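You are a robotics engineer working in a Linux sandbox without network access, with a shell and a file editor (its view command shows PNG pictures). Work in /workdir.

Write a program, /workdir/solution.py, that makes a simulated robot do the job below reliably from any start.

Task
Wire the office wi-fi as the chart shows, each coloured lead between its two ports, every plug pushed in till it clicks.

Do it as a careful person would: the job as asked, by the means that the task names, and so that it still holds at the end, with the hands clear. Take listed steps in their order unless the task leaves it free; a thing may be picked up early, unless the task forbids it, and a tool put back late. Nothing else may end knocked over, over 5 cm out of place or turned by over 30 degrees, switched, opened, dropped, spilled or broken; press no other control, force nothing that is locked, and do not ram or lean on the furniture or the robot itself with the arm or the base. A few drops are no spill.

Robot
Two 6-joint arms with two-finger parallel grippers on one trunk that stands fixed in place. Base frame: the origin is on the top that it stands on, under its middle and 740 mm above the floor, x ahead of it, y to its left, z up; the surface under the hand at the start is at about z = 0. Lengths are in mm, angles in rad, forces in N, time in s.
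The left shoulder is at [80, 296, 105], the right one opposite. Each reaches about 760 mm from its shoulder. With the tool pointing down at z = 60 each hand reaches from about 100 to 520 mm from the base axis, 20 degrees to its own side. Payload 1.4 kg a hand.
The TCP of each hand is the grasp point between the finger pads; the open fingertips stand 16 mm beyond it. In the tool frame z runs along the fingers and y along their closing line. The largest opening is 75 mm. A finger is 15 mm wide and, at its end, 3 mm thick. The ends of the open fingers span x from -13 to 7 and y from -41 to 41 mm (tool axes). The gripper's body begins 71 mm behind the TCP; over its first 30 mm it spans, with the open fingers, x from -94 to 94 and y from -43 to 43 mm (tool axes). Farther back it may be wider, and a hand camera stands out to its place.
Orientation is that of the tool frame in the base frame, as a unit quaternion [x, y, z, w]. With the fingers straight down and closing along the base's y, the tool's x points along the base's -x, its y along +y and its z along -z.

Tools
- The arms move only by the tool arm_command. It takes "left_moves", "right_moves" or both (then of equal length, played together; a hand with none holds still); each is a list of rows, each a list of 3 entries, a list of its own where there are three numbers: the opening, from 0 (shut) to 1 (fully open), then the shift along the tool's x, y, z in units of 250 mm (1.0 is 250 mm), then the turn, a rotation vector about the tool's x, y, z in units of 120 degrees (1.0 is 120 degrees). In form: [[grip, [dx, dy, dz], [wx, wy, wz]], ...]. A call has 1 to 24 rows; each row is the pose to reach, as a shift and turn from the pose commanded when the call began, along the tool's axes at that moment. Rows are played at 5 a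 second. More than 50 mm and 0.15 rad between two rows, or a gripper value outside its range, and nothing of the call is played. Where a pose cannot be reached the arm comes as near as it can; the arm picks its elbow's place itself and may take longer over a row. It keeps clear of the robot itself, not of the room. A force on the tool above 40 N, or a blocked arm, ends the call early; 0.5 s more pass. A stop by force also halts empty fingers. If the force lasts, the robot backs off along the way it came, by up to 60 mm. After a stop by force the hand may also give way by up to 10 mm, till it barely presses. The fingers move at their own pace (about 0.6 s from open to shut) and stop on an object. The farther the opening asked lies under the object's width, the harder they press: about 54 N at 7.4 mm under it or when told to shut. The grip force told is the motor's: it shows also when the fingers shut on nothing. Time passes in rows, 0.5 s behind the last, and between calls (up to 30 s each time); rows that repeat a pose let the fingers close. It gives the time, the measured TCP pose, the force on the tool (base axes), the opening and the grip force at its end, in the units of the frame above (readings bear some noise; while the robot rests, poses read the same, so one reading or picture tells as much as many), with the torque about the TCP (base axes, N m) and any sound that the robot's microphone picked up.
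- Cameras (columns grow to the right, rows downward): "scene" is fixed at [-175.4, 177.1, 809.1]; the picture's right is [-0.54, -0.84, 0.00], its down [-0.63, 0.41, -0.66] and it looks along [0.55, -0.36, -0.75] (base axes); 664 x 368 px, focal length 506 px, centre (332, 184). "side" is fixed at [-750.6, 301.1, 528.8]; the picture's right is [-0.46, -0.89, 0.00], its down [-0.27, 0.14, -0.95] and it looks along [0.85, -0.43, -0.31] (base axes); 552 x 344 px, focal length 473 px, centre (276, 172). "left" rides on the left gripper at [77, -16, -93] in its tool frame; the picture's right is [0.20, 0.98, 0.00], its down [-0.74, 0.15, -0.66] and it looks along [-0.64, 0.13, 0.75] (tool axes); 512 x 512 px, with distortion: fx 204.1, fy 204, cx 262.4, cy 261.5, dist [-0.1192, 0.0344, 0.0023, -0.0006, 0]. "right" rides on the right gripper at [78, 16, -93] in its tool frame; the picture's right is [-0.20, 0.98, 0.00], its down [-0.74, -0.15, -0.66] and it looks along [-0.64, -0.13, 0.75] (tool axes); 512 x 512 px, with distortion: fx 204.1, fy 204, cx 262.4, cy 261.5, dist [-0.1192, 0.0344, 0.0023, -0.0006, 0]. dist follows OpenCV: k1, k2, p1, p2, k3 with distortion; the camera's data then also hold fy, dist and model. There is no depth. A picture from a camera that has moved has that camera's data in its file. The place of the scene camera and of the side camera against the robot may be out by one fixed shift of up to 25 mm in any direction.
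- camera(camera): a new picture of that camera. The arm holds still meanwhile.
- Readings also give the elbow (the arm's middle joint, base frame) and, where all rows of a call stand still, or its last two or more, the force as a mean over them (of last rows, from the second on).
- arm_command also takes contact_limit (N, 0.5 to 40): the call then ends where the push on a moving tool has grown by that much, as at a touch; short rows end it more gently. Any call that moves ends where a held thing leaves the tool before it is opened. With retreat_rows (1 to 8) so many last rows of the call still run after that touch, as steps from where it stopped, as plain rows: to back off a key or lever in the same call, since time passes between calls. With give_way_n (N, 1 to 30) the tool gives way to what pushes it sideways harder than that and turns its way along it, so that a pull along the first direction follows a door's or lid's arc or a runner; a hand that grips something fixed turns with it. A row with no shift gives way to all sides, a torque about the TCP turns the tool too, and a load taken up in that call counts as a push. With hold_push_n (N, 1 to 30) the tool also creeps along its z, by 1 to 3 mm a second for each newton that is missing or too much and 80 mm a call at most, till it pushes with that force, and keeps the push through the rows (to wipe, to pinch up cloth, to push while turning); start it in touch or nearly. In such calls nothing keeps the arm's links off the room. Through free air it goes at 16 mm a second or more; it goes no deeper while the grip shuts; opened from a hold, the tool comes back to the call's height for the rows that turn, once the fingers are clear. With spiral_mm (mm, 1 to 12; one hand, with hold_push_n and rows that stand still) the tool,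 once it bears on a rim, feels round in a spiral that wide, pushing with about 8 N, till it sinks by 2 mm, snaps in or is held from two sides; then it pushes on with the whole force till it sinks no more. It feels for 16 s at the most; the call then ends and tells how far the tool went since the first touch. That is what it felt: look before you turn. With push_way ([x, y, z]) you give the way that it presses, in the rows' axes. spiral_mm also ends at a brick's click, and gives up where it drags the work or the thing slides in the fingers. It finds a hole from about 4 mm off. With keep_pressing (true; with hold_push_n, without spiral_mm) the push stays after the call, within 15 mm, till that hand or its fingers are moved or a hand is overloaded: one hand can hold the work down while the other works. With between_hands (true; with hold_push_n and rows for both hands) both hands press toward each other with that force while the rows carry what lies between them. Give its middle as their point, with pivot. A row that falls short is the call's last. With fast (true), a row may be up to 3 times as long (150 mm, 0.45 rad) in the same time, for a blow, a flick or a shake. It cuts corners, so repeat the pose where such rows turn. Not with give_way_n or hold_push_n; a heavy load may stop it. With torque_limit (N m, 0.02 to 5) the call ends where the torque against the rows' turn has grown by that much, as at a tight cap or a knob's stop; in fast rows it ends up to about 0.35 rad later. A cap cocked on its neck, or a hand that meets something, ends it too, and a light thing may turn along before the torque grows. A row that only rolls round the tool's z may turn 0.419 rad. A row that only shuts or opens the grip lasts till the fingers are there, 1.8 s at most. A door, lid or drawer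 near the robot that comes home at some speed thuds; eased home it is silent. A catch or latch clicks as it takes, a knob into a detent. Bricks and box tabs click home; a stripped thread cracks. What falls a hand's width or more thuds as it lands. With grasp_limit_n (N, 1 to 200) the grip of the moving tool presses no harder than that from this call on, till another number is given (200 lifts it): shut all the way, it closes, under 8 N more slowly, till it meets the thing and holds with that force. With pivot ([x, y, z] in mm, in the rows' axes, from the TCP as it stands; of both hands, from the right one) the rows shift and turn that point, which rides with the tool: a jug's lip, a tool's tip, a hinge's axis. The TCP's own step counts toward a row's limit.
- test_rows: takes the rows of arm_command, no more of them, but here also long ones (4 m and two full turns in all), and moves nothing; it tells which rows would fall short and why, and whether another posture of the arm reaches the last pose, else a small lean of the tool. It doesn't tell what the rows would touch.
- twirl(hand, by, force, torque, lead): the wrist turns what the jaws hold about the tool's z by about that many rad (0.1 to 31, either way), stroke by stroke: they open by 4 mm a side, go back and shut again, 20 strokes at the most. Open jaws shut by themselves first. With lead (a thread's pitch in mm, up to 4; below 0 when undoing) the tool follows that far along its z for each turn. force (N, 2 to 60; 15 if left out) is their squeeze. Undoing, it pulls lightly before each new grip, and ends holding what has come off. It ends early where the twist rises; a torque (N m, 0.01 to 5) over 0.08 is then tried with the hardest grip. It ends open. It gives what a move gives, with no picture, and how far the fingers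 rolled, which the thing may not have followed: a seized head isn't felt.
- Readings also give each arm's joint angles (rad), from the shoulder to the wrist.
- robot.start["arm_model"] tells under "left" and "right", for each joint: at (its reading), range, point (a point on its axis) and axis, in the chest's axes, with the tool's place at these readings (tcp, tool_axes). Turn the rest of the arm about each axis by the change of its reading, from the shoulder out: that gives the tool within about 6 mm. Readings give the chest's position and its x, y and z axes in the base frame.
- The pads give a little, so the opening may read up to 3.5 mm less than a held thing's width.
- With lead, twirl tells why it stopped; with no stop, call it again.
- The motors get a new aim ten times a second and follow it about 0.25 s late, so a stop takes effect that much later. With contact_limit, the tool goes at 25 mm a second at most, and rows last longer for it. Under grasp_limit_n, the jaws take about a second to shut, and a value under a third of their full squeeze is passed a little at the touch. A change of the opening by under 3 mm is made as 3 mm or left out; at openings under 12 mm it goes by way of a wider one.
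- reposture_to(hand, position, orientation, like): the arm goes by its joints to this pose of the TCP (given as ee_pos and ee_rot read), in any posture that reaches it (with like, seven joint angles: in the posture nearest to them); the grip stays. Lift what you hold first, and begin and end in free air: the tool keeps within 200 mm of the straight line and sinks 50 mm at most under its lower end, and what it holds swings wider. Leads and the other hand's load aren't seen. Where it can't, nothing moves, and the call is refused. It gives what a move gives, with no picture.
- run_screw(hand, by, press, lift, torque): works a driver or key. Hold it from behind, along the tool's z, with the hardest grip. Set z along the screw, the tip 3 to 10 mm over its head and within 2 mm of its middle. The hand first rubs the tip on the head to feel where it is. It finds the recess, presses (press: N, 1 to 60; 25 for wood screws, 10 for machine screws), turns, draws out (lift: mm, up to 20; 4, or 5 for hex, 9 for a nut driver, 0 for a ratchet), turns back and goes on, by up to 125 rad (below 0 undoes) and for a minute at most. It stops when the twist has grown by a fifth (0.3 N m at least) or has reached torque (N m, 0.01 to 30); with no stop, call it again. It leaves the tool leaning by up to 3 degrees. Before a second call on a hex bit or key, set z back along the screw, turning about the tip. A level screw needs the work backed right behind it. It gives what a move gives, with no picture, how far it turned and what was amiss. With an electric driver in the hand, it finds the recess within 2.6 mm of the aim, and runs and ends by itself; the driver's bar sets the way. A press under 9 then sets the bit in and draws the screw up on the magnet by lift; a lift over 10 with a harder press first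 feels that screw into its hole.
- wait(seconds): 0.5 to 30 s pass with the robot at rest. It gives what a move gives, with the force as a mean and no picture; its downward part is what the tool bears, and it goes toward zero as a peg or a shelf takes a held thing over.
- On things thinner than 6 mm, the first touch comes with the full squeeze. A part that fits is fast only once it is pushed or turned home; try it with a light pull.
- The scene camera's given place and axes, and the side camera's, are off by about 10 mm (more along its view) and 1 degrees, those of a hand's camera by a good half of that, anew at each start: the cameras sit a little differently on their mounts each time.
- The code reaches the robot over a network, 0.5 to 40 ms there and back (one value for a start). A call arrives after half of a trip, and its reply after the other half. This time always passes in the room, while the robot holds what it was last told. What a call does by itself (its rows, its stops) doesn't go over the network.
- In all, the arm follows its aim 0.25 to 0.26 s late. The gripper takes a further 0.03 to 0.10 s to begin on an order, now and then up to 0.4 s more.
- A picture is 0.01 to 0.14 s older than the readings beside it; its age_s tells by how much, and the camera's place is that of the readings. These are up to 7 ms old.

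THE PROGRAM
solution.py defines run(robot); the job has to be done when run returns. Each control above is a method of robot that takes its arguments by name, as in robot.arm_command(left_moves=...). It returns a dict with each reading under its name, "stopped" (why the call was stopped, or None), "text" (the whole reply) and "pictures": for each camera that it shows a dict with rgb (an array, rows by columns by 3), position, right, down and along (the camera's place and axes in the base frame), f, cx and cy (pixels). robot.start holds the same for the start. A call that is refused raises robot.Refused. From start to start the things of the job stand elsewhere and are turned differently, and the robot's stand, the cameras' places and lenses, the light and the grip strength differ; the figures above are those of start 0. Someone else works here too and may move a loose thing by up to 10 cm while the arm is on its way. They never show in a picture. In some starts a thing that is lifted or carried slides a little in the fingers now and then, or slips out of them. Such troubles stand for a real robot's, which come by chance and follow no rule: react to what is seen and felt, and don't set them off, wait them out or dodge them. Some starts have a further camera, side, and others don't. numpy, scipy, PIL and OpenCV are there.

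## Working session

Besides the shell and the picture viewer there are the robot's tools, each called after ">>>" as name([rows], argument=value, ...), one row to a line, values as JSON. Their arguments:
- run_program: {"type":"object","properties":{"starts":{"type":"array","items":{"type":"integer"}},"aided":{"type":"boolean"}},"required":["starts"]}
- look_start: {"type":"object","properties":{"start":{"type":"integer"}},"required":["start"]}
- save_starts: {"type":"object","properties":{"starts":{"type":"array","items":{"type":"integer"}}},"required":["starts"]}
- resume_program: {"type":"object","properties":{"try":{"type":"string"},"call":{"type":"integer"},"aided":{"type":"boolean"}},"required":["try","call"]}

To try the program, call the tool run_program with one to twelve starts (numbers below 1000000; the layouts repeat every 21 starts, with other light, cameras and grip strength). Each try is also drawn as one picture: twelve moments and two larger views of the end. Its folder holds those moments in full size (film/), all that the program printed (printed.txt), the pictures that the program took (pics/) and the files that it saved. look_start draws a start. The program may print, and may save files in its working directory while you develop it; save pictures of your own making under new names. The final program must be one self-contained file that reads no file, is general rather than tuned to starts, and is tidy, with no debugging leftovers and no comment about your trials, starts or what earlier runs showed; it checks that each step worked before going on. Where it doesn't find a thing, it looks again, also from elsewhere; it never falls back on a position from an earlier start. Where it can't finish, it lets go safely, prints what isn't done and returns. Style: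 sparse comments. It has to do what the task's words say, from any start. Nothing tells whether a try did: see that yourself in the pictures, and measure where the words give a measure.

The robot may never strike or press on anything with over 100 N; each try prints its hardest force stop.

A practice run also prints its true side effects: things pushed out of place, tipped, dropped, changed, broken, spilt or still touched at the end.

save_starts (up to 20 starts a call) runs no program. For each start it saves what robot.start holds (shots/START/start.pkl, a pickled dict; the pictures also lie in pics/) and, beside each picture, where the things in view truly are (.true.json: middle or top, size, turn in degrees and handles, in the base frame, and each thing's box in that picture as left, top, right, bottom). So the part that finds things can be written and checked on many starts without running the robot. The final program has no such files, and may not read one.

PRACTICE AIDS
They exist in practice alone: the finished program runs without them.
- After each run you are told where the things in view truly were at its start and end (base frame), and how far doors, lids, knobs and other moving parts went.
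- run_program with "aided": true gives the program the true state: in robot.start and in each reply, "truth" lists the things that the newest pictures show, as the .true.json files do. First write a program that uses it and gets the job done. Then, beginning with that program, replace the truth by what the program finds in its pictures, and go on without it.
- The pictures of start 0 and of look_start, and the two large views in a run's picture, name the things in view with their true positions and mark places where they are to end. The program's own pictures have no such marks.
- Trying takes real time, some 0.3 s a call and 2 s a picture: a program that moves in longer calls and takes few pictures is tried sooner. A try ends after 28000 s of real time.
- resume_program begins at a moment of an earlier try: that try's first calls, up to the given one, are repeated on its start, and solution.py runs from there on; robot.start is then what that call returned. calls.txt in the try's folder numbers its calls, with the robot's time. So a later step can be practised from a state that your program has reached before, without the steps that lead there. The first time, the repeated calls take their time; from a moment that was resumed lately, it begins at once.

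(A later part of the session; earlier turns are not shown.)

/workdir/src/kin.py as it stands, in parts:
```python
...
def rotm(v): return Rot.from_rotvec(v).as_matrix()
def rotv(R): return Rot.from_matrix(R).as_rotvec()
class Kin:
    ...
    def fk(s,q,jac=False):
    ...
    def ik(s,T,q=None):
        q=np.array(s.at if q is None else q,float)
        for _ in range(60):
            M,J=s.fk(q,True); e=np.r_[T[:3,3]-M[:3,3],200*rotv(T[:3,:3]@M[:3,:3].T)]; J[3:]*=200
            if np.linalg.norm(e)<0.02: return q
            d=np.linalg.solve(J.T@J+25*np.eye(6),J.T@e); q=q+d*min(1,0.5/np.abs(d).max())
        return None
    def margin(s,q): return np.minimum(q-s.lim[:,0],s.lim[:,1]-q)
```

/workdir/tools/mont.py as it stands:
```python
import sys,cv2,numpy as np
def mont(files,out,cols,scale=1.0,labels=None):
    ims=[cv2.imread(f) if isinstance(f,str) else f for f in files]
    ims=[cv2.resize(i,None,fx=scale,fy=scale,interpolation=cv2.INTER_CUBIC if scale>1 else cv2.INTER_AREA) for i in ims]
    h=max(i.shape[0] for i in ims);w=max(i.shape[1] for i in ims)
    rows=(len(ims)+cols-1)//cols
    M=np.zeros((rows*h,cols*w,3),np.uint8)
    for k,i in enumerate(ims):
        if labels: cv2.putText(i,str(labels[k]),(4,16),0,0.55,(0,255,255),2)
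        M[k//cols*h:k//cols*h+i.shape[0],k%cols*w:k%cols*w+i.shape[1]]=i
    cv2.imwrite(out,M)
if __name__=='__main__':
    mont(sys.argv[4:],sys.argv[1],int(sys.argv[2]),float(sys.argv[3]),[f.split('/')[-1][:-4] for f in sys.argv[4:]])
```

```bash
cd /workdir; cat > src/x_base.py <<'E'
import numpy as np, cv2, pickle, time
from scipy.spatial.transform import Rotation as Rot

def pose_of(r, hand='right'):
    T=np.eye(4); T[:3,:3]=Rot.from_quat(r[hand+'_ee_rot']).as_matrix(); T[:3,3]=r[hand+'_ee_pos']; return T
def down(p, yaw, pitch=0.0):
    T=np.eye(4); T[:3,:3]=Rot.from_euler('z',yaw,degrees=True).as_matrix()@Rot.from_euler('y',180-pitch,degrees=True).as_matrix(); T[:3,3]=p; return T
def ts(t,s,z): return np.array([(t+s)*.7071,(s-t)*.7071,z])
class X:
    def __init__(s,robot):
        s.robot=robot; s.r=robot.start; s.grip=1.0; s.log=[]; s.cmd=pose_of(s.r); s.k=Kin(robot.start)
        s.keep('start',robot.start)
    def keep(s,tag,r):
        d={k:r[k] for k in r if k!='pictures'}
        d['pictures']={c:dict(p) for c,p in r['pictures'].items()}
        d['cmd']=s.cmd.copy(); d['last']={k:v for k,v in s.r.items() if k.startswith('right')}
        s.log.append((tag,d))
    def q(s): return np.array(s.r['right_joint angles'])[s.k.idx]
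    def ok(s,T):
        q=s.k.ik(T,s.q()); return q is not None and s.k.margin(q).min()>0.03
    def play(s,path,tag='go',**kw):
        for i in range(0,len(path),24):
            rows=[]
            for T in path[i:i+24]:
                D=np.linalg.inv(s.cmd)@T
                rows.append([s.grip,list(D[:3,3]/250),list(rotv(D[:3,:3])/np.radians(120))])
            t=time.time()
            s.r=s.robot.arm_command(right_moves=rows,**kw)
            s.cmd=T.copy(); M=pose_of(s.r); E=np.linalg.inv(T)@M
            extra=[l for l in s.r['text'].split('\n') if not l.startswith(('left_','right_','chest','clock','right joints'))]
            print(tag,'t',s.r['clock'],'pos',M[:3,3].round(1),'err',(M[:3,3]-T[:3,3]).round(1),np.degrees(rotv(E[:3,:3])).round(2),'F',s.r['right_force'],'w',s.r['right_width'],s.r['stopped'],extra,round(time.time()-t,2))
            if s.r['stopped'] or 'out of reach' in s.r['text']: s.cmd=M
            s.keep(tag,s.r)
        return s.r
    def goj(s,T,tag='goj',hold=0,**kw):
        q0=s.k.ik(s.cmd,s.q()); q1=s.k.ik(T,q0)
        for n in range(1,100):
            path=[s.k.fk(q0+(q1-q0)*k/n) for k in range(n+1)]
            if all(np.linalg.norm(a[:3,3]-b[:3,3])<40 and np.linalg.norm(rotv(a[:3,:3].T@b[:3,:3]))<0.14 for a,b in zip(path,path[1:])): break
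        return s.play(path[1:]+[T]*hold,tag,**kw)
    def go(s,T,step=30,tag='go',hold=0,**kw):
        D=np.linalg.inv(s.cmd)@T; rv=rotv(D[:3,:3])
        n=int(max(1,np.ceil(np.linalg.norm(D[:3,3])/step),np.ceil(np.linalg.norm(rv)/0.14)))
        path=[]
        for k in range(1,n+1):
            H=np.eye(4); H[:3,3]=D[:3,3]*k/n; H[:3,:3]=rotm(rv*k/n); path.append(s.cmd@H)
        return s.play(path+[T]*hold,tag,**kw)
    def pic(s,tag='pic',cam='right'):
        r=s.robot.camera(camera=cam); s.keep(tag,r); return r
    def save(s):
        pickle.dump(s.log,open('log.pkl','wb'))
E
cat > src/x1.py <<'E'
def run(robot):
    x=X(robot)
    x.goj(down([330,-300,170],10,20)); x.pic()
    P=[]
    for t in (650,560,470,380,290,200,130): P.append((t,90,150,45,42))
    for t in (130,200,290,380,470,560,650): P.append((t,115,75,45,28))
    for t in (600,450,300,200): P.append((t,80,130,15,35))
    for t in (200,330,450,600): P.append((t,80,130,80,30))
    for t in (560,380,200): P.append((t,160,170,45,20))
    for t in (200,380,560): P.append((t,130,110,45,55))
    for t,s,z,yaw,pitch in P:
        T=down(ts(t,s,z),yaw,pitch)
        if x.ok(T): x.goj(T); x.pic()
        else: print('skip',t,s,z,yaw,pitch)
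    x.goj(down([330,-300,120],10,20))
    T0=x.cmd.copy()
    for ax in range(3):
        for d in (2,4,6,8,10,8,6,4,2,0,-2,-4,0):
            T=T0.copy(); T[ax,3]+=d; x.go(T,tag='fine')
    x.save()
E
cat src/kin.py src/x_base.py src/x1.py > solution.py
```

```text
(no output)
```

>>> run_program(starts=[0,12,19], aided=true)

```text
start 0: the program ran to its end; ended at 67 s after 94 calls; force stops 0; side effects: none; picture: runs/004_start0/film.png
truly, at the start (base frame, mm): red lead middle [160.0, -60.0, 4.0]; red plug middle [162.0, -197.0, 6.0], turned -173.0 degrees; red plug middle [200.0, -191.0, 6.0], turned -170.0 degrees; yellow lead middle [118.0, -87.0, 5.0]; yellow plug middle [241.0, -104.0, 7.0], turned -91.0 degrees; yellow plug middle [228.0, -77.0, 6.0], turned -104.0 degrees; blue lead middle [488.0, -296.0, 3.0]; blue plug middle [394.0, -252.0, 6.0], turned 80.0 degrees; blue plug middle [400.0, -214.0, 6.0], turned 80.0 degrees; green lead middle [337.0, -316.0, 3.0]; green plug middle [279.0, -189.0, 6.0], turned 17.0 degrees; green plug middle [315.0, -178.0, 6.0], turned 17.0 degrees; wiring chart middle [519.0, 33.0, 163.0], turned -42.0 degrees
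truly, at the end (base frame, mm): red lead middle [160.0, -60.0, 4.0]; red plug middle [162.0, -197.0, 6.0], turned -173.0 degrees; red plug middle [200.0, -191.0, 6.0], turned -170.0 degrees; yellow lead middle [118.0, -87.0, 5.0]; yellow plug middle [241.0, -104.0, 7.0], turned -91.0 degrees; yellow plug middle [228.0, -77.0, 6.0], turned -104.0 degrees; blue lead middle [488.0, -296.0, 3.0]; blue plug middle [394.0, -252.0, 6.0], turned 80.0 degrees; blue plug middle [400.0, -214.0, 6.0], turned 80.0 degrees; green lead middle [337.0, -316.0, 3.0]; green plug middle [279.0, -189.0, 6.0], turned 17.0 degrees; green plug middle [315.0, -178.0, 6.0], turned 17.0 degrees; wiring chart middle [519.0, 33.0, 163.0], turned -42.0 degrees
52.7 pos [ 328.7 -292.   119.6] err [-1.3 -0.  -0.4] [-0.22  0.09  0.02] F [0.4, -0.5, -0.3] w 75.0 None [] 0.77
fine t 53.4 pos [ 328.8 -293.2  119.3] err [-1.2  0.8 -0.7] [-0.13  0.1  -0.11] F [-0.5, 0.4, -0.6] w 75.0 None [] 0.82
fine t 54.1 pos [ 329.1 -296.   119.6] err [-0.9 -0.  -0.4] [ 0.1   0.01 -0.15] F [-0.4, 0.2, -0.8] w 75.0 None [] 0.72
fine t 54.9 pos [ 329.2 -297.5  119.7] err [-0.8  0.5 -0.3] [ 0.1   0.01 -0.15] F [0.7, 0.6, 0.7] w 75.0 None [] 0.68
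fine t 55.6 pos [ 329.  -299.4  119.6] err [-1.   0.6 -0.4] [ 0.12  0.01 -0.04] F [0.8, 0.8, -0.5] w 75.0 None [] 0.7
fine t 56.3 pos [ 329.2 -301.8  119.9] err [-0.8  0.2 -0.1] [ 0.12  0.01 -0.04] F [-0.6, 1.1, -1.8] w 75.0 None [] 1.2
fine t 57.1 pos [ 329.6 -303.9  119.7] err [-0.4  0.1 -0.3] [ 0.12  0.01 -0.04] F [-1.3, 0.3, -0.6] w 75.0 None [] 0.76
fine t 57.8 pos [ 329.8 -301.9  119.4] err [-0.2 -1.9 -0.6] [ 0.1   0.01 -0.15] F [0.2, 0.3, -0.4] w 75.0 None [] 0.78
fine t 58.5 pos [ 329.6 -300.7  120.3] err [-0.4 -0.7 -1.7] [-0.15  0.11 -0.23] F [-1.2, -0.1, -1.9] w 75.0 None [] 0.88
fine t 59.3 pos [ 329.4 -301.2  122. ] err [-0.6 -1.2 -2. ] [-0.02  0.11 -0.13] F [-1.9, -0.7, -1.1] w 75.0 None [] 0.79
fine t 60.0 pos [ 329.3 -300.5  124.2] err [-0.7 -0.5 -1.8] [-0.15  0.11 -0.23] F [-0.7, -0.4, -2.0] w 75.0 None [] 0.72
fine t 60.7 pos [ 329.6 -301.6  126.4] err [-0.4 -1.6 -1.6] [ 0.01 -0.   -0.02] F [2.1, 0.1, 0.1] w 75.0 None [] 0.77
fine t 61.5 pos [ 329.4 -301.1  128.3] err [-0.6 -1.1 -1.7] [-0.02  0.11 -0.13] F [-0.8, 0.1, -0.5] w 75.0 None [] 1.22
fine t 62.2 pos [ 329.4 -300.7  128.3] err [-0.6 -0.7  0.3] [-0.02  0.11 -0.13] F [0.1, -0.5, 0.4] w 75.0 None [] 0.83
fine t 62.9 pos [ 330.2 -300.8  127.1] err [ 0.2 -0.8  1.1] [ 0.   -0.11 -0.14] F [0.3, -0.2, 1.7] w 75.0 None [] 0.79
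fine t 63.6 pos [ 330.5 -300.9  125.1] err [ 0.5 -0.9  1.1] [-0.1  -0.23 -0.12] F [0.2, -0.6, 0.0] w 75.0 None [] 0.73
fine t 64.4 pos [ 330.7 -300.9  123.6] err [ 0.7 -0.9  1.6] [ 0.03 -0.23 -0.03] F [0.5, 0.0, -0.6] w 75.0 None [] 0.67
fine t 65.1 pos [ 330.  -301.1  119.9] err [ 0.  -1.1 -0.1] [ 0.01 -0.   -0.02] F [0.7, 0.6, 0.7] w 75.0 None [] 0.76
fine t 65.8 pos [ 330.1 -300.7  118.4] err [ 0.1 -0.7  0.4] [ 0.   -0.11 -0.14] F [0.7, -0.5, 0.8] w 75.0 None [] 0.73
fine t 66.6 pos [ 329.8 -300.9  116.4] err [-0.2 -0.9  0.4] [-0.01  0.   -0.13] F [0.2, -0.5, 1.1] w 75.0 None [] 1.18
fine t 67.3 pos [ 329.9 -300.6  118.6] err [-0.1 -0.6 -1.4] [-0.01  0.   -0.13] F [-0.7, 0.1, -0.4] w 75.0 None [] 0.74

start 12: the program ran to its end; ended at 65 s after 94 calls; force stops 0; side effects: none; picture: runs/004_start12/film.png
truly, at the start (base frame, mm): red lead middle [160.0, -14.0, 3.0]; red plug middle [197.0, -147.0, 6.0], turned -157.0 degrees; red plug middle [232.0, -132.0, 6.0], turned -157.0 degrees; yellow lead middle [270.0, -20.0, 3.0]; yellow plug middle [312.0, -119.0, 6.0], turned -168.0 degrees; yellow plug middle [349.0, -111.0, 6.0], turned -168.0 degrees; blue lead middle [462.0, -289.0, 3.0]; blue plug middle [403.0, -186.0, 6.0], turned 20.0 degrees; blue plug middle [438.0, -173.0, 6.0], turned 19.0 degrees; green lead middle [439.0, -379.0, 3.0]; green plug middle [312.0, -325.0, 6.0], turned 60.0 degrees; green plug middle [331.0, -292.0, 6.0], turned 57.0 degrees; wiring chart middle [575.0, 50.0, 163.0], turned -45.0 degrees
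truly, at the end (base frame, mm): red lead middle [160.0, -14.0, 3.0]; red plug middle [197.0, -147.0, 6.0], turned -157.0 degrees; red plug middle [232.0, -132.0, 6.0], turned -157.0 degrees; yellow lead middle [270.0, -20.0, 3.0]; yellow plug middle [312.0, -119.0, 6.0], turned -168.0 degrees; yellow plug middle [349.0, -111.0, 6.0], turned -168.0 degrees; blue lead middle [462.0, -289.0, 3.0]; blue plug middle [403.0, -186.0, 6.0], turned 20.0 degrees; blue plug middle [438.0, -173.0, 6.0], turned 19.0 degrees; green lead middle [439.0, -379.0, 3.0]; green plug middle [312.0, -325.0, 6.0], turned 60.0 degrees; green plug middle [331.0, -292.0, 6.0], turned 57.0 degrees; wiring chart middle [575.0, 50.0, 163.0], turned -45.0 degrees
ne t 51.1 pos [ 329.1 -291.3  119.6] err [-0.9  0.7 -0.4] [-0.13  0.33  0.  ] F [-1.4, 0.1, -0.6] w 75.1 None [] 1.2
fine t 51.9 pos [ 328.9 -292.7  119.6] err [-1.1  1.3 -0.4] [-0.02  0.34 -0.02] F [-0.7, -0.2, -0.9] w 75.1 None [] 0.7
fine t 52.6 pos [ 329.1 -295.6  119.7] err [-0.9  0.4 -0.3] [ 0.11  0.25 -0.03] F [0.0, -0.2, -1.0] w 75.1 None [] 0.73
fine t 53.3 pos [ 329.  -297.6  119.7] err [-1.   0.4 -0.3] [ 0.22  0.26 -0.05] F [0.0, 0.7, -0.2] w 75.1 None [] 0.77
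fine t 54.0 pos [ 329.3 -300.4  119.8] err [-0.7 -0.4 -0.2] [ 0.33  0.27 -0.07] F [-2.1, 1.6, -1.2] w 75.1 None [] 0.79
fine t 54.7 pos [ 329.3 -302.1  119.8] err [-0.7 -0.1 -0.2] [ 0.33  0.27 -0.07] F [-1.0, 0.9, 0.2] w 75.1 None [] 0.79
fine t 55.4 pos [ 329.5 -303.6  119.7] err [-0.5  0.4 -0.3] [ 0.23  0.13 -0.06] F [-2.4, 0.6, -2.3] w 75.1 None [] 0.8
fine t 56.1 pos [ 329.4 -301.2  119.8] err [-0.6 -1.2 -0.2] [ 0.21  0.38 -0.05] F [0.4, -0.7, 0.2] w 75.1 None [] 0.78
fine t 56.9 pos [ 329.2 -301.1  121.3] err [-0.8 -1.1 -0.7] [ 0.1   0.23 -0.04] F [-0.2, -0.9, 1.0] w 75.1 None [] 1.26
fine t 57.6 pos [ 329.5 -301.2  122.8] err [-0.5 -1.2 -1.2] [ 0.1   0.37 -0.03] F [-0.5, -0.7, -1.1] w 75.1 None [] 0.73
fine t 58.3 pos [ 330.4 -301.3  125.1] err [ 0.4 -1.3 -0.9] [ 0.11  0.12 -0.04] F [-0.8, -0.8, -0.2] w 75.1 None [] 0.76
fine t 59.0 pos [ 329.6 -300.9  126.7] err [-0.4 -0.9 -1.3] [ 0.1   0.37 -0.03] F [-0.9, -0.5, -0.7] w 75.1 None [] 0.89
fine t 59.7 pos [ 329.7 -300.7  128.3] err [-0.3 -0.7 -1.7] [ 0.1   0.37 -0.03] F [-0.9, -0.1, -0.3] w 75.1 None [] 0.89
fine t 60.4 pos [ 329.9 -300.7  128.3] err [-0.1 -0.7  0.3] [ 0.1   0.37 -0.03] F [0.7, -0.5, 0.0] w 75.1 None [] 0.85
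fine t 61.2 pos [ 330.1 -300.7  127.3] err [ 0.1 -0.7  1.3] [ 0.11  0.12 -0.04] F [1.5, -0.2, 0.8] w 75.1 None [] 0.8
fine t 61.9 pos [ 330.1 -301.2  125.6] err [ 0.1 -1.2  1.6] [0.12 0.23 0.07] F [0.5, 0.6, 0.1] w 75.1 None [] 1.23
fine t 62.6 pos [ 330.  -301.5  122.6] err [ 0.  -1.5  0.6] [0.12 0.23 0.07] F [2.3, 0.9, 1.4] w 75.1 None [] 0.73
fine t 63.3 pos [ 330.1 -300.9  121.6] err [ 0.1 -0.9  1.6] [ 0.11  0.12 -0.04] F [-0.7, -0.6, -0.6] w 75.1 None [] 0.73
fine t 64.0 pos [ 330.5 -300.9  120.2] err [ 0.5 -0.9  2.2] [ 0.11  0.12 -0.04] F [-0.5, -0.3, 0.2] w 75.1 None [] 0.72
fine t 64.7 pos [ 330.3 -301.9  117.7] err [ 0.3 -1.9  1.7] [0.15 0.12 0.18] F [3.1, 0.1, 1.5] w 75.1 None [] 0.67
fine t 65.5 pos [ 329.4 -300.9  118.2] err [-0.6 -0.9 -1.8] [ 0.1   0.37 -0.03] F [-1.0, 0.1, -1.5] w 75.1 None [] 0.73

start 19: the program ran to its end; ended at 66 s after 94 calls; force stops 0; side effects: none; picture: runs/004_start19/film.png
truly, at the start (base frame, mm): red lead middle [207.0, -77.0, 3.0]; red plug middle [230.0, -212.0, 6.0], turned -163.0 degrees; red plug middle [266.0, -201.0, 6.0], turned -163.0 degrees; yellow lead middle [227.0, 33.0, 5.0]; yellow plug middle [274.0, -69.0, 6.0], turned -159.0 degrees; yellow plug middle [309.0, -55.0, 6.0], turned -159.0 degrees; blue lead middle [497.0, -359.0, 3.0]; blue plug middle [454.0, -248.0, 6.0], turned 12.0 degrees; blue plug middle [492.0, -240.0, 6.0], turned 12.0 degrees; green lead middle [386.0, -405.0, 3.0]; green plug middle [307.0, -291.0, 6.0], turned 27.0 degrees; green plug middle [341.0, -274.0, 6.0], turned 27.0 degrees; wiring chart middle [503.0, 115.0, 163.0], turned -46.0 degrees
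truly, at the end (base frame, mm): red lead middle [207.0, -77.0, 3.0]; red plug middle [230.0, -212.0, 6.0], turned -163.0 degrees; red plug middle [266.0, -201.0, 6.0], turned -163.0 degrees; yellow lead middle [227.0, 33.0, 5.0]; yellow plug middle [274.0, -69.0, 6.0], turned -159.0 degrees; yellow plug middle [309.0, -55.0, 6.0], turned -159.0 degrees; blue lead middle [497.0, -359.0, 3.0]; blue plug middle [454.0, -248.0, 6.0], turned 12.0 degrees; blue plug middle [492.0, -240.0, 6.0], turned 12.0 degrees; green lead middle [386.0, -405.0, 3.0]; green plug middle [307.0, -291.0, 6.0], turned 27.0 degrees; green plug middle [341.0, -274.0, 6.0], turned 27.0 degrees; wiring chart middle [503.0, 115.0, 163.0], turned -46.0 degrees
F [-0.5, -0.3, 0.1] w 75.1 None [] 1.25
fine t 51.6 pos [ 328.8 -290.5  120.1] err [-1.2  1.5  0.1] [-0.21  0.2   0.13] F [0.1, -0.1, -0.6] w 75.1 None [] 0.77
fine t 52.3 pos [ 329.3 -291.9  119.9] err [-0.7  2.1 -0.1] [-0.2   0.09  0.13] F [-0.8, -0.1, -1.0] w 75.1 None [] 0.82
fine t 53.0 pos [ 328.9 -294.6  119.9] err [-1.1  1.4 -0.1] [0.04 0.11 0.2 ] F [-0.9, 0.4, 0.1] w 75.1 None [] 0.81
fine t 53.8 pos [ 329.4 -296.9  119.5] err [-0.6  1.1 -0.5] [0.15 0.25 0.2 ] F [-1.1, 0.5, -0.5] w 75.1 None [] 0.77
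fine t 54.5 pos [ 329.8 -299.9  120.2] err [-0.2  0.1  0.2] [0.25 0.13 0.05] F [-0.8, 0.0, -0.8] w 75.1 None [] 0.76
fine t 55.2 pos [ 329.8 -302.   120.2] err [-0.2 -0.   0.2] [0.25 0.13 0.05] F [-1.4, 1.2, 0.1] w 75.1 None [] 0.77
fine t 55.9 pos [ 329.8 -304.7  120.1] err [-0.2 -0.7  0.1] [0.27 0.13 0.16] F [-0.5, 1.1, -0.3] w 75.1 None [] 1.29
fine t 56.6 pos [ 330.  -301.9  120. ] err [ 0.  -1.9 -0. ] [0.15 0.12 0.18] F [-0.1, -1.3, -0.8] w 75.1 None [] 0.73
fine t 57.4 pos [ 329.9 -301.   120.5] err [-0.1 -1.  -1.5] [0.13 0.12 0.07] F [-2.7, 0.3, -2.8] w 75.1 None [] 0.71
fine t 58.1 pos [ 329.7 -300.8  122.6] err [-0.3 -0.8 -1.4] [0.13 0.12 0.07] F [-0.3, -0.8, -2.6] w 75.1 None [] 0.8
fine t 58.8 pos [ 331. -301.  125.] err [ 1. -1. -1.] [ 0.15 -0.11  0.07] F [-0.8, -0.1, -1.2] w 75.1 None [] 0.71
fine t 59.5 pos [ 330.2 -301.1  127.4] err [ 0.2 -1.1 -0.6] [0.04 0.11 0.2 ] F [-0.3, -0.5, -0.9] w 75.1 None [] 0.7
fine t 60.2 pos [ 329.9 -301.2  129.3] err [-0.1 -1.2 -0.7] [0.04 0.11 0.2 ] F [-0.6, 0.7, -0.7] w 75.1 None [] 0.77
fine t 61.0 pos [ 330.7 -300.5  129.3] err [ 0.7 -0.5  1.3] [0.14 0.01 0.07] F [0.0, -0.8, 0.9] w 75.1 None [] 1.2
fine t 61.7 pos [ 330.6 -300.9  127.5] err [ 0.6 -0.9  1.5] [0.16 0.01 0.18] F [0.5, -0.2, 0.3] w 75.1 None [] 0.68
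fine t 62.4 pos [ 330.8 -301.1  125. ] err [ 0.8 -1.1  1. ] [ 0.17 -0.11  0.18] F [1.5, -0.9, 1.9] w 75.1 None [] 0.71
fine t 63.1 pos [ 330.6 -301.4  123.1] err [ 0.6 -1.4  1.1] [0.16 0.01 0.18] F [-0.2, -0.3, 0.3] w 75.1 None [] 0.72
fine t 63.9 pos [ 330.7 -300.8  121.8] err [ 0.7 -0.8  1.8] [0.14 0.01 0.07] F [-0.5, 0.2, 0.9] w 75.1 None [] 0.7
fine t 64.6 pos [ 330.6 -301.1  119.2] err [ 0.6 -1.1  1.2] [0.16 0.01 0.18] F [-0.1, 0.6, -0.4] w 75.1 None [] 0.68
fine t 65.3 pos [ 331.  -300.9  117.6] err [ 1.  -0.9  1.6] [ 0.15 -0.11  0.07] F [0.1, -0.4, 1.7] w 75.1 None [] 0.67
fine t 66.0 pos [ 329.5 -300.7  117.9] err [-0.5 -0.7 -2.1] [0.01 0.22 0.09] F [-1.2, 0.4, -0.6] w 75.1 None [] 1.21
```

```bash
cd /workdir; grep -v '^fine' runs/004_start0/printed.txt | cut -c1-150 | head -12; grep skip runs/004_start0/printed.txt; ls runs/004_start0/pics/*right.png | tr '\n' ' ' | sed 's#runs/004_start0/pics/##g'; F=($(ls runs/004_start0/pics/*right.png)); python3 tools/mont.py view/m0.png 4 0.95 ${F[2]} ${F[4]} ${F[6]} ${F[8]} ${F[9]} ${F[11]} ${F[13]} ${F[15]}
```

```text
goj t 1.4 pos [ 331.4 -299.5  168.7] err [ 1.4  0.5 -1.3] [-0.01  0.23 -0.02] F [1.7, 0.8, 1.5] w 75.0 None [] 1.31
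goj t 3.1 pos [ 522.3 -396.2  149.4] err [-1.  -0.2 -0.6] [-0.02  0.09  0.33] F [-2.2, 1.5, -1.1] w 75.0 None [] 1.68
goj t 4.3 pos [ 459.5 -333.1  149.8] err [-0.1 -0.8 -0.2] [-0.21 -0.25  0.2 ] F [4.0, -1.9, 2.7] w 75.0 None [] 1.06
goj t 5.5 pos [ 395.4 -271.1  150. ] err [-0.6 -2.4  0. ] [-0.13  0.01  0.33] F [2.3, -2.3, 1.1] w 75.0 None [] 1.05
goj t 6.6 pos [ 331.6 -205.8  150.3] err [-0.7 -0.7  0.3] [-0.16  0.07  0.27] F [3.7, -0.1, 2.7] w 75.0 None [] 1.07
goj t 7.8 pos [ 269.1 -141.3  150.4] err [0.4 0.1 0.4] [-0.54  0.06 -0.01] F [0.5, 0.1, 1.6] w 75.0 None [] 1.11
goj t 9.0 pos [204.4 -79.4 147.7] err [-0.7 -1.6 -2.3] [-0.24  0.18 -0.13] F [-0.3, -1.7, -1.5] w 75.0 None [] 1.05
goj t 9.9 pos [156.3 -28.2 150.5] err [0.7 0.1 0.5] [-0.42 -0.07  0.17] F [1.9, -2.1, -3.1] w 75.0 None [] 0.94
goj t 11.1 pos [173.9 -10.6  75.1] err [0.7 0.  0.1] [ 0.37 -0.04  0.08] F [-1.1, 0.5, 1.4] w 75.0 None [] 1.04
goj t 12.1 pos [224.3 -59.3  77. ] err [1.6 0.8 2. ] [ 0.37 -0.04  0.08] F [0.8, 1.6, 0.0] w 75.0 None [] 0.99
goj t 13.2 pos [ 287.2 -123.2   73.4] err [ 0.8  0.5 -1.6] [0.05 0.09 0.05] F [-1.2, -0.1, -0.4] w 75.0 None [] 1.1
goj t 14.4 pos [ 349.6 -187.5   74.2] err [-0.4 -0.1 -0.8] [0.15 0.13 0.02] F [-1.8, 0.6, -1.1] w 75.0 None [] 0.94
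skip 600 80 130 80 30
skip 560 160 170 45 20
000_right.png 002_right.png 004_right.png 006_right.png 009_right.png 011_right.png 013_right.png 015_right.png 017_right.png 020_right.png 022_right.png 024_right.png 026_right.png 028_right.png 031_right.png 033_right.png 035_right.png 037_right.png 040_right.png 042_right.png 044_right.png 046_right.png 049_right.png 051_right.png 053_right.png 055_right.png 058_right.png 060_right.png 
```

View /workdir/view/m0.png

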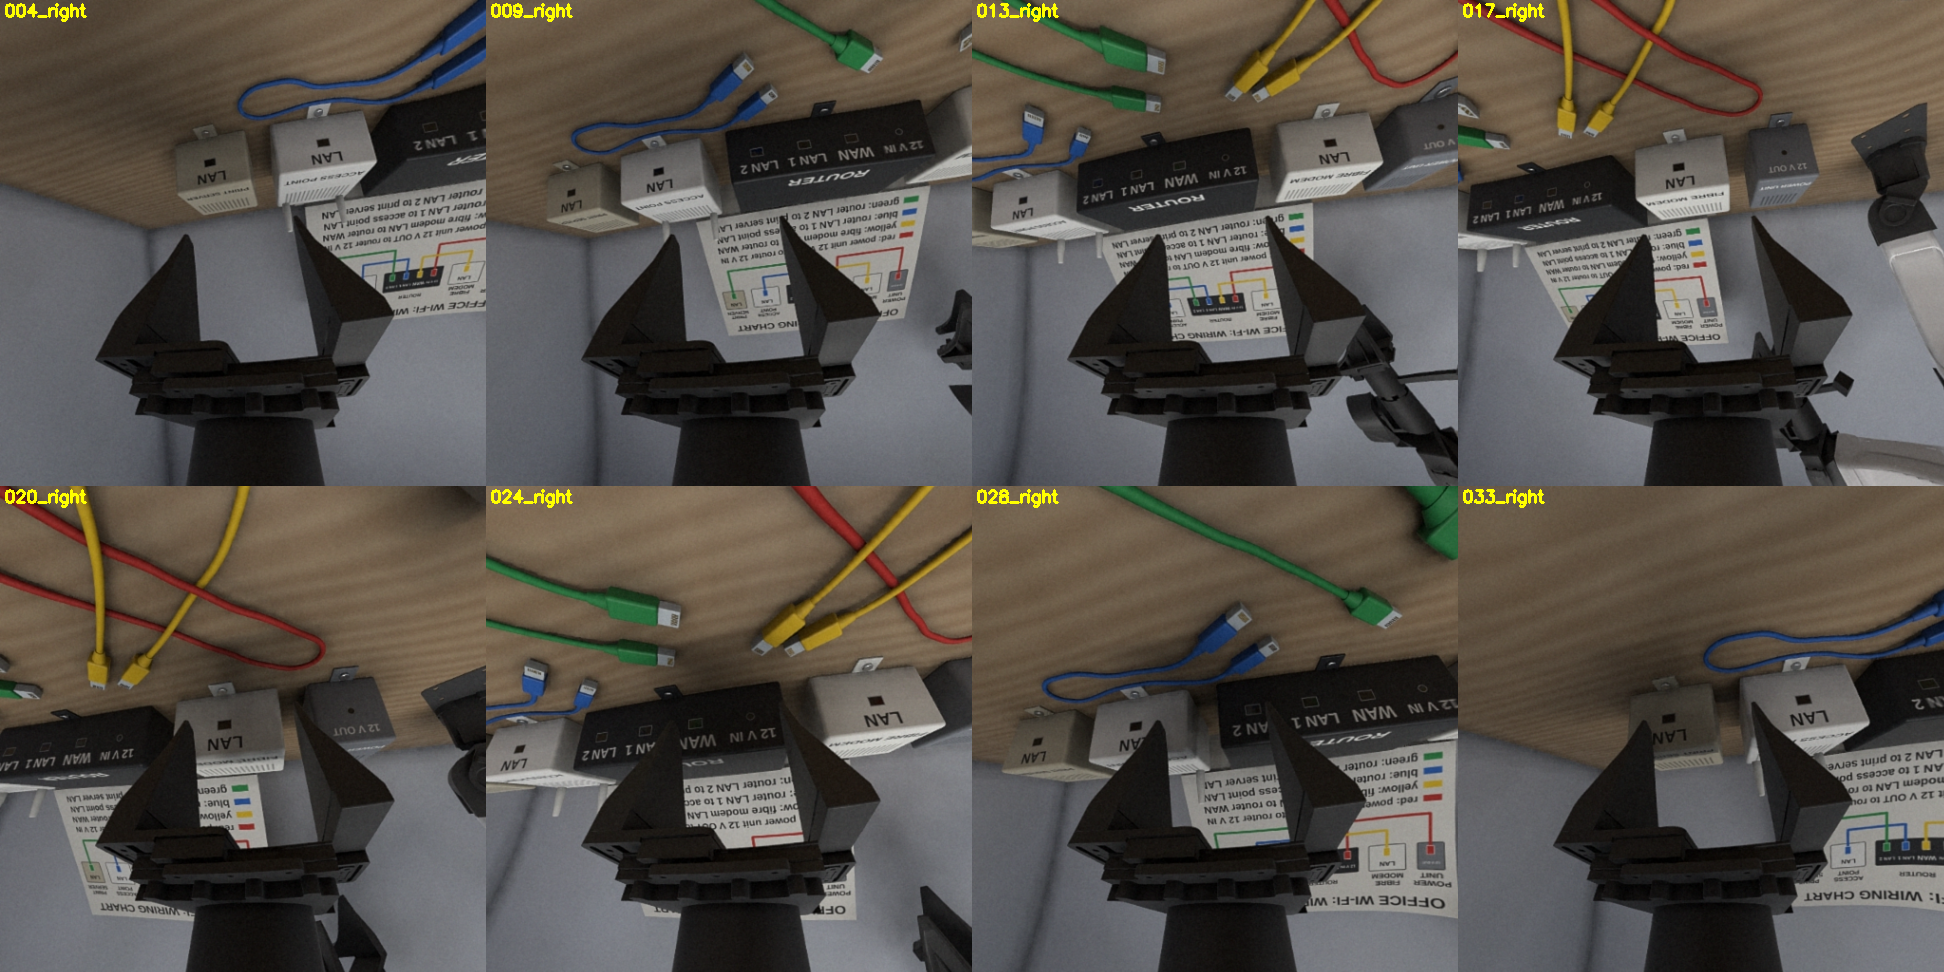

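```bash
cd /workdir; cat > tools/com.py <<'E'
import sys,pickle,cv2,numpy as np
sys.path.insert(0,'/workdir/src'); sys.path.insert(0,'/workdir/tools')
from kin import *; from x_base import pose_of,down,ts
from mont import mont
np.set_printoptions(suppress=True,precision=2,linewidth=200)
def KD(p): return np.array([[p['f'],0,p['cx']],[0,p.get('fy',p['f']),p['cy']],[0,0,1.]]),np.array(p.get('dist',[0]*5),float)
def campose(p):
    T=np.eye(4); T[:3,:3]=Rot.from_matrix(np.array([p['right'],p['down'],p['along']]).T).as_matrix(); T[:3,3]=p['position']; return T
def pics(run):
    L=pickle.load(open(f'/workdir/runs/{run}/log.pkl','rb')); out=[]
    for t,r in L:
        if 'right' in r['pictures']:
            p=r['pictures']['right']; out.append(dict(p=p,rgb=p['rgb'],C=campose(p),q=np.array(r['last']['right_joint angles'])[[0,1,3,4,5,6]],T=pose_of(r['last']),truth=r.get('truth'),w=r['last']['right_width'],tag=t,cmd=r['cmd']))
    return L[0][1],out
def distort(n,p):
    k1,k2,p1,p2,k3=p['dist']; x,y=n[...,0],n[...,1]; r2=x*x+y*y; g=1+r2*(k1+r2*(k2+r2*k3))
    return np.stack([p['f']*(x*g+2*p1*x*y+p2*(r2+2*x*x))+p['cx'],p['fy']*(y*g+p1*(r2+2*y*y)+2*p2*x*y)+p['cy']],-1)
def proj(P,C,p):
    c=(np.asarray(P,float)-C[:3,3])@C[:3,:3]; return distort(c[...,:2]/np.maximum(c[...,2:],1e-3),p)
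def undist(uv,p):
    K,D=KD(p); return cv2.undistortPointsIter(np.asarray(uv,float).reshape(-1,1,2),K,D,None,None,(3,40,1e-7)).reshape(-1,2)
def se3(v):
    T=np.eye(4); T[:3,:3]=rotm(v[3:]); T[:3,3]=v[:3]; return T
E
cat > tools/sfm.py <<'E'
from com import *
from scipy.optimize import least_squares
from scipy.sparse import lil_matrix
run=sys.argv[1]
st,P=pics(run); P=P[:]
st_=np.array([x['rgb'] for x in P]).astype(np.float32).mean(3)
mask=(np.percentile(st_,90,axis=0)<62).astype(np.uint8); mask[:200]=0
mask=cv2.dilate(cv2.morphologyEx(mask,cv2.MORPH_CLOSE,np.ones((15,15))),np.ones((11,11)))
cv2.imwrite('/workdir/view/mask.png',mask*255)
sift=cv2.SIFT_create(contrastThreshold=0.015)
for x in P:
    g=cv2.cvtColor(x['rgb'],cv2.COLOR_RGB2GRAY); g=(np.sqrt(g/255.)*255).astype(np.uint8)
    kp,de=sift.detectAndCompute(g,(1-mask)*255)
    x['uv']=np.array([k.pt for k in kp])-0.25; x['de']=np.sqrt(de/de.sum(1,keepdims=True)); x['n']=undist(x['uv'],x['p'])
par={}
def find(a):
    while par.setdefault(a,a)!=a: a=par[a]
    return a
for i in range(len(P)):
    for j in range(i):
        a,b=P[i],P[j]
        if np.linalg.norm(a['C'][:3,3]-b['C'][:3,3])>220: continue
        S=2-2*a['de']@b['de'].T
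        m=S.argmin(1); s=np.sort(S,1); ok=(s[:,0]<0.6*s[:,1])&(S.argmin(0)[m]==np.arange(len(m)))
        I=np.nonzero(ok)[0]; J=m[ok]
        if len(I)<12: continue
        E,inl=cv2.findEssentialMat(a['n'][I],b['n'][J],np.eye(3),cv2.RANSAC,0.999,0.6/204)
        if inl is None or inl.sum()<12: continue
        for u,v in zip(I[inl.ravel()>0],J[inl.ravel()>0]): par[find((i,u))]=find((j,v))
tr={}
for a in list(par): tr.setdefault(find(a),[]).append(a)
tr=[t for t in tr.values() if len(t)>=3 and len({i for i,_ in t})==len(t)]
def tri(t,C):
    A=np.zeros((3,3));b=np.zeros(3)
    for i,u in t:
        d=C[i][:3,:3]@np.r_[P[i]['n'][u],1]; d/=np.linalg.norm(d); M=np.eye(3)-np.outer(d,d); A+=M;b+=M@C[i][:3,3]
    return np.linalg.solve(A+1e-9*np.eye(3),b)
k=Kin(st); N=len(P)
Mn=np.linalg.inv(P[0]['T'])@P[0]['C']; print(Mn)
def cams(v):
    return [k.fk(x['q']+v[:6])@Mn@se3(v[6:12])@se3(v[16+6*i:22+6*i]) for i,x in enumerate(P)]
v=np.zeros(16+6*N)
sig=np.r_[[1e-4]+[0.04]*5,[5]*3,[0.03]*3,[1e-3]*4,np.tile([2,2,2,.01,.01,.01],N)]
if len(sys.argv)>2: sig[12:16]=[3,3,3,0.01]
def lens(v): p=dict(P[0]['p']); p['f']+=v[12];p['fy']+=v[12];p['cx']+=v[13];p['cy']+=v[14]; p['dist']=p['dist']+np.array([v[15],0,0,0,0]); return p
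for it,thr in enumerate((25,12,6,3,2,1.5,1.5,1.5,1.5,1.5)):
    C=cams(v); p=lens(v)
    if it<5: X=np.array([tri(t,C) for t in tr])
    obs=np.array([(n,i,*P[i]['uv'][u]) for n,t in enumerate(tr) for i,u in t]); pi=obs[:,0].astype(int); ci=obs[:,1].astype(int)
    def res(C,X,p):
        C=np.array(C); c=np.einsum('ni,nij->nj',X[pi]-C[ci,:3,3],C[ci,:3,:3]); return distort(c[:,:2]/np.maximum(c[:,2:],1),p)-obs[:,2:]
    for _ in range(3):
        C=cams(v); p=lens(v); r=res(C,X,p); e=np.linalg.norm(r,axis=1); w=1/(1+(e/thr*3)**2)/0.3**2*(e<thr*2)
        Jv=np.zeros((len(r),2,len(v)))
        for a in range(16):
            d=v.copy(); d[a]+=1e-5; Jv[:,:,a]=(res(cams(d),X,lens(d))-r)/1e-5
        for a in range(6):
            d=v.copy(); d[16+a::6]+=1e-5; Jv[np.arange(len(r)),:,16+6*ci+a]=(res(cams(d),X,p)-r)/1e-5
        Jx=np.stack([(res(C,X+np.eye(3)[a]*1e-3,p)-r)/1e-3 for a in range(3)],-1)
        sw=np.sqrt(w); Jv*=sw[:,None,None]; Jx*=sw[:,None,None]; r=r*sw[:,None]
        H=Jv.reshape(-1,len(v)).T@Jv.reshape(-1,len(v))+np.diag(1/sig**2); g=Jv.reshape(-1,len(v)).T@r.ravel()+v/sig**2
        Hx=np.zeros((len(X),3,3)); np.add.at(Hx,pi,np.einsum('nai,naj->nij',Jx,Jx)); Hx+=1e-4*np.eye(3)
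        B=np.zeros((len(X),3,len(v))); np.add.at(B,pi,np.einsum('nai,naj->nij',Jx,Jv)); gx=np.zeros((len(X),3)); np.add.at(gx,pi,np.einsum('nai,na->ni',Jx,r))
        Hi=np.linalg.inv(Hx); HB=Hi@B
        dv=-np.linalg.solve(H-np.einsum('nia,nib->ab',B,HB,optimize=True),g-np.einsum('nia,ni->a',HB,gx)); X=X-np.einsum('nij,nj->ni',Hi,gx+B@dv); v=v+dv
print(len(tr),len(e),np.median(e),(e<1).mean())
print('joint deg',np.degrees(v[:6]),'mount',v[6:9],np.degrees(v[9:12]),'lens',v[12:16])
D=v[16:].reshape(-1,6); print('per pic rms',D[:,:3].std(0),np.degrees(D[:,3:].std(0)), np.bincount(ci[e<1]))
pickle.dump(dict(C=cams(v),X=X,p=lens(v),n=np.bincount(ci[e<1],minlength=N)),open(f'/workdir/runs/{run}/sfm.pkl','wb'))
E
cd tools; time python3 sfm.py 004_start0; python3 sfm.py 004_start0 1 | tail -3;  python3 sfm.py 004_start12 1| tail -3; python3 sfm.py 004_start19 1| tail -3
```

```text
[[ -0.2   -0.74  -0.64  77.39]
 [  0.98  -0.15  -0.13  15.79]
 [ -0.    -0.66   0.75 -92.49]
 [  0.     0.     0.     1.  ]]
1074 5276 0.260866985814699 0.7590978013646702
joint deg [ 0.    1.26  0.67 -0.69 -0.8  -0.61] mount [ 3.67  3.66 -4.61] [ 0.58  0.76 -1.03] lens [ 0. -0. -0. -0.]
per pic rms [0.53 0.4  0.49] [0.12 0.12 0.11] [ 37 136 107 202 197 224 220 241 168  72 104 116 162 175 109  64  57 147 164 112 156 186 158 169  86 149 177 110]
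1074 5276 0.2608636276179513 0.7600454890068233
joint deg [ 0.    1.18  0.83 -0.78 -0.78 -0.68] mount [ 3.32  3.46 -4.18] [ 0.67  0.72 -0.99] lens [ 0.03 -0.5  -0.38  0.  ]
per pic rms [0.51 0.35 0.49] [0.12 0.11 0.1 ] [ 37 136 108 202 198 221 220 241 168  71 104 115 161 175 110  64  57 150 165 114 157 186 158 169  87 149 178 109]
1044 5383 0.2633202863047421 0.7696451792680661
joint deg [-0.    0.51  0.77  1.6  -0.16 -1.55] mount [-1.69  1.03  2.43] [ 0.59  0.3  -0.28] lens [ 0.2  -0.62 -0.12 -0.  ]
per pic rms [0.45 0.48 0.47] [0.12 0.12 0.09] [ 32 114 129 201 220 246 230 233 197  93 129 147 136 123  84  38  50 128 182 148 171 190 168 134 105 186 188 141]
1091 5455 0.2966295468652667 0.7341888175985335
joint deg [-0.    1.01  0.09  1.57  0.99 -0.56] mount [ 0.64 -1.75  0.76] [-0.14 -0.19 -0.81] lens [ 0.2  -0.42 -0.04  0.  ]
per pic rms [0.53 0.53 0.53] [0.1  0.11 0.1 ] [ 17 107 127 215 211 236 261 203 175  97 109 151 191 118  93  52  42 103 147 120 185 184 165 152 104 136 182 122]
real	0m18.136s
user	0m33.547s
sys	0m0.140s
```

```bash
cd /workdir/tools; cat > ortho.py <<'E'
from com import *
def load(run):
    st,P=pics(run); S=pickle.load(open(f'/workdir/runs/{run}/sfm.pkl','rb'))
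    for x,C,n in zip(P,S['C'],S['n']): x['Ct']=C; x['n']=n; x['p']=dict(x['p'],cx=x['p']['cx']-.5,cy=x['p']['cy']-.5)
    return st,P,S
gm=cv2.imread('/workdir/view/mask.png',0)
def warp(x,G,img=None,inter=cv2.INTER_CUBIC):
    uv=proj(G,x['Ct'],x['p']).astype(np.float32); c=(G-x['Ct'][:3,3])@x['Ct'][:3,:3]
    im=cv2.remap(x['rgb'] if img is None else img,uv[...,0],uv[...,1],inter).astype(np.float32)
    ok=(cv2.remap(255-gm,uv[...,0],uv[...,1],cv2.INTER_NEAREST)>0)&(c[...,2]>0.4*np.linalg.norm(c,axis=-1))
    return im,ok
if __name__=='__main__':
    out=[]
    for run in ('004_start0','004_start12','004_start19'):
        st,P,S=load(run); X=S['X']; t=(X[:,0]-X[:,1])*.7071; s=(X[:,0]+X[:,1])*.7071
        m=(s>150)&(s<310)&(X[:,2]<90)&(X[:,2]>-10)
        if run.endswith('t0'): print(np.histogram(X[m,2],np.arange(-10,90,2))[0])
        tt,ss=np.meshgrid(np.arange(40,760,.4),np.arange(340,140,-.4)); G=np.stack([(tt+ss)*.7071,(ss-tt)*.7071,tt*0+60],-1)
        im=np.zeros(G.shape,np.uint8)
        for a,b,z in zip(t[m],s[m],X[m,2]): cv2.circle(im,(int((a-40)/.4),int((340-b)/.4)),2,[int(c) for c in cv2.applyColorMap(np.uint8([[np.clip(z*3.5,0,255)]]),cv2.COLORMAP_JET)[0,0]],-1)
        for a in range(50,760,50): cv2.putText(im,str(a),(int((a-40)/.4),490),0,.5,(255,255,255)); cv2.line(im,(int((a-40)/.4),0),(int((a-40)/.4),500),(50,50,50))
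        for a in range(150,340,25): cv2.putText(im,str(a),(0,int((340-a)/.4)),0,.5,(255,255,255)); cv2.line(im,(0,int((340-a)/.4)),(1800,int((340-a)/.4)),(50,50,50))
        out.append(im)
    cv2.imwrite('/workdir/view/m0.png',cv2.resize(np.vstack(out),None,fx=.7,fy=.7,interpolation=cv2.INTER_AREA))
E
python3 ortho.py
```

```text
[10 16  6 11  7  5  3  2  0  2  1  0  1  3  7  1  1  1  3  2  2  4  2  5  4  7  9  6 20 18 14 24 21 27  5 15 30  9  1  6  3 15  5  2  1  1  7  4  2]
```

View /workdir/view/m0.png

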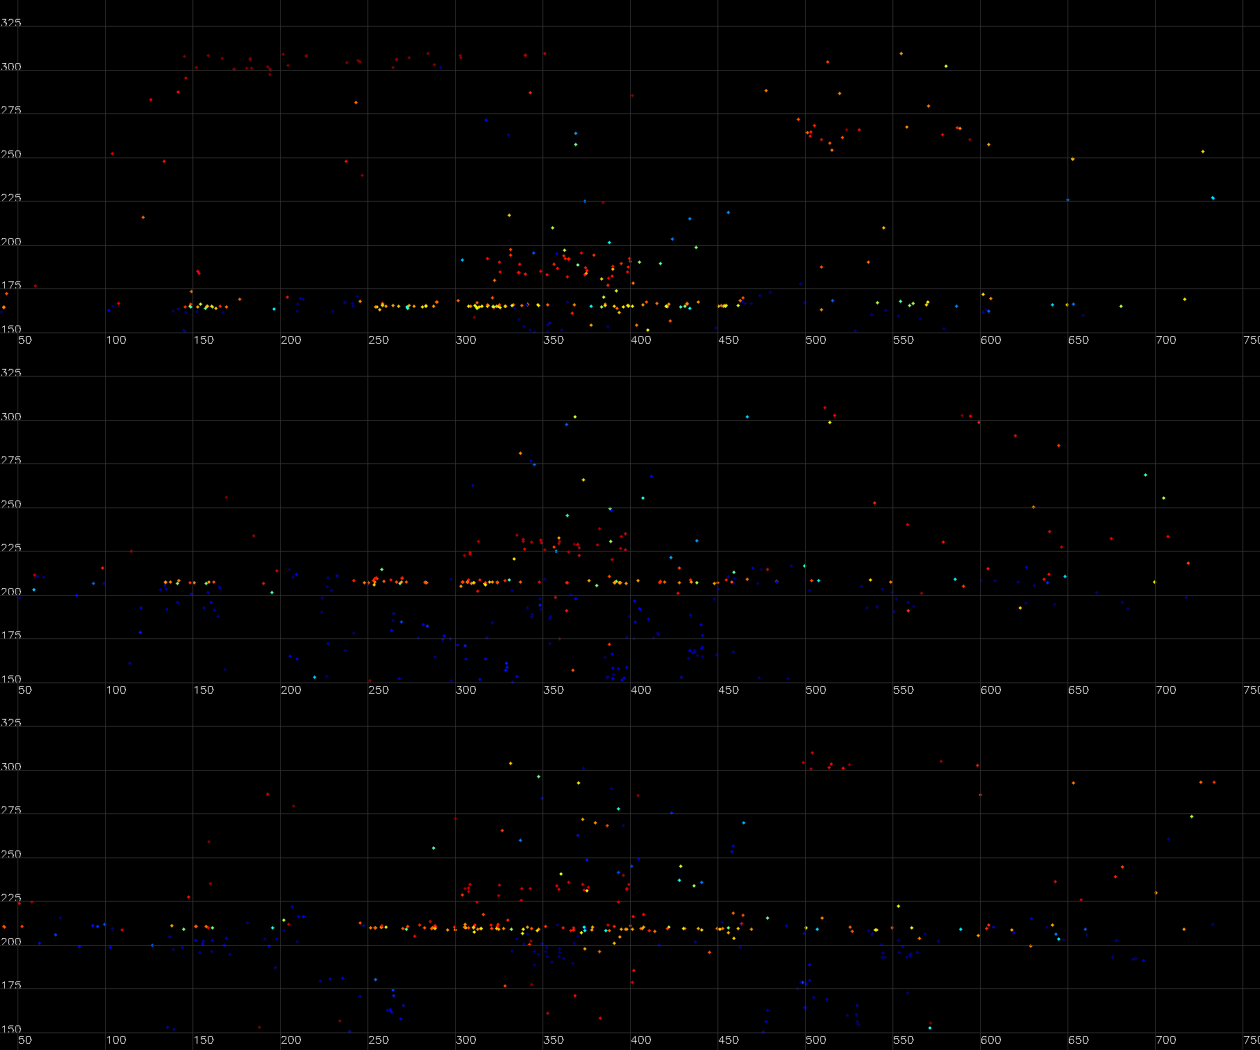

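```bash
cd /workdir/tools; cat > ortho2.py <<'E'
from ortho import *
def comp(P,G,nrm,k=5):
    ims=[];sc=[]
    for x in P:
        if x['n']<40: continue
        im,ok=warp(x,G); d=x['Ct'][:3,3]-G; r=np.linalg.norm(d,axis=-1); s=(d@nrm)/r**2*ok
        ims.append(im); sc.append(s)
    ims=np.array(ims); sc=np.array(sc); o=np.argsort(-sc,0)[:k]
    return np.median(np.take_along_axis(ims,o[...,None],0),0)
if __name__=='__main__':
  out=[]
  for run,s0 in (('004_start0',166),('004_start12',208),('004_start19',209)):
    st,P,S=load(run); X=S['X']; t=(X[:,0]-X[:,1])*.7071; s=(X[:,0]+X[:,1])*.7071
    m=(abs(s-s0)<4)&(X[:,2]>20)&(X[:,2]<62)
    for _ in range(4):
        A=np.c_[t*0+1,t-350,X[:,2]-45]; c=np.linalg.lstsq(A[m][:,:2],s[m],rcond=None)[0]; m&=abs(A[:,:2]@c-s)<1.2
    print(c,m.sum())
    tt,zz=np.meshgrid(np.arange(0,740,.4),np.arange(85,-15,-.4)); ss=c[0]+c[1]*(tt-350); G=np.stack([(tt+ss)*.7071,(ss-tt)*.7071,zz],-1)
    im=comp(P,G,np.array([-.707,-.707,0])); im=(np.clip(im/200,0,1)**.6*255).astype(np.uint8)
    for a in range(50,760,50): cv2.putText(im,str(a),(int(a/.4),245),0,.5,(255,255,255)); cv2.line(im,(int(a/.4),235),(int(a/.4),250),(255,255,0))
    for a in range(0,85,20): cv2.putText(im,str(a),(0,int((85-a)/.4)),0,.5,(255,255,255)); cv2.line(im,(0,int((85-a)/.4)),(20,int((85-a)/.4)),(255,255,0))
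    out.append(im)
    if run.endswith('t0'):
        tt,ss=np.meshgrid(np.arange(0,740,.4),np.arange(130,-15,-.4)); ss=ss+c[0]+c[1]*(tt-350); G=np.stack([(tt+ss)*.7071,(ss-tt)*.7071,tt*0+62],-1)
        im=comp(P,G,np.array([0,0,1.]),3); out.append((np.clip(im/200,0,1)**.6*255).astype(np.uint8))
  cv2.imwrite('/workdir/view/m0.png',np.vstack(out)[...,::-1])
E
python3 ortho2.py
```

```text
[165.18   0.  ] 99
[207.36   0.  ] 78
[209.54  -0.  ] 89
```

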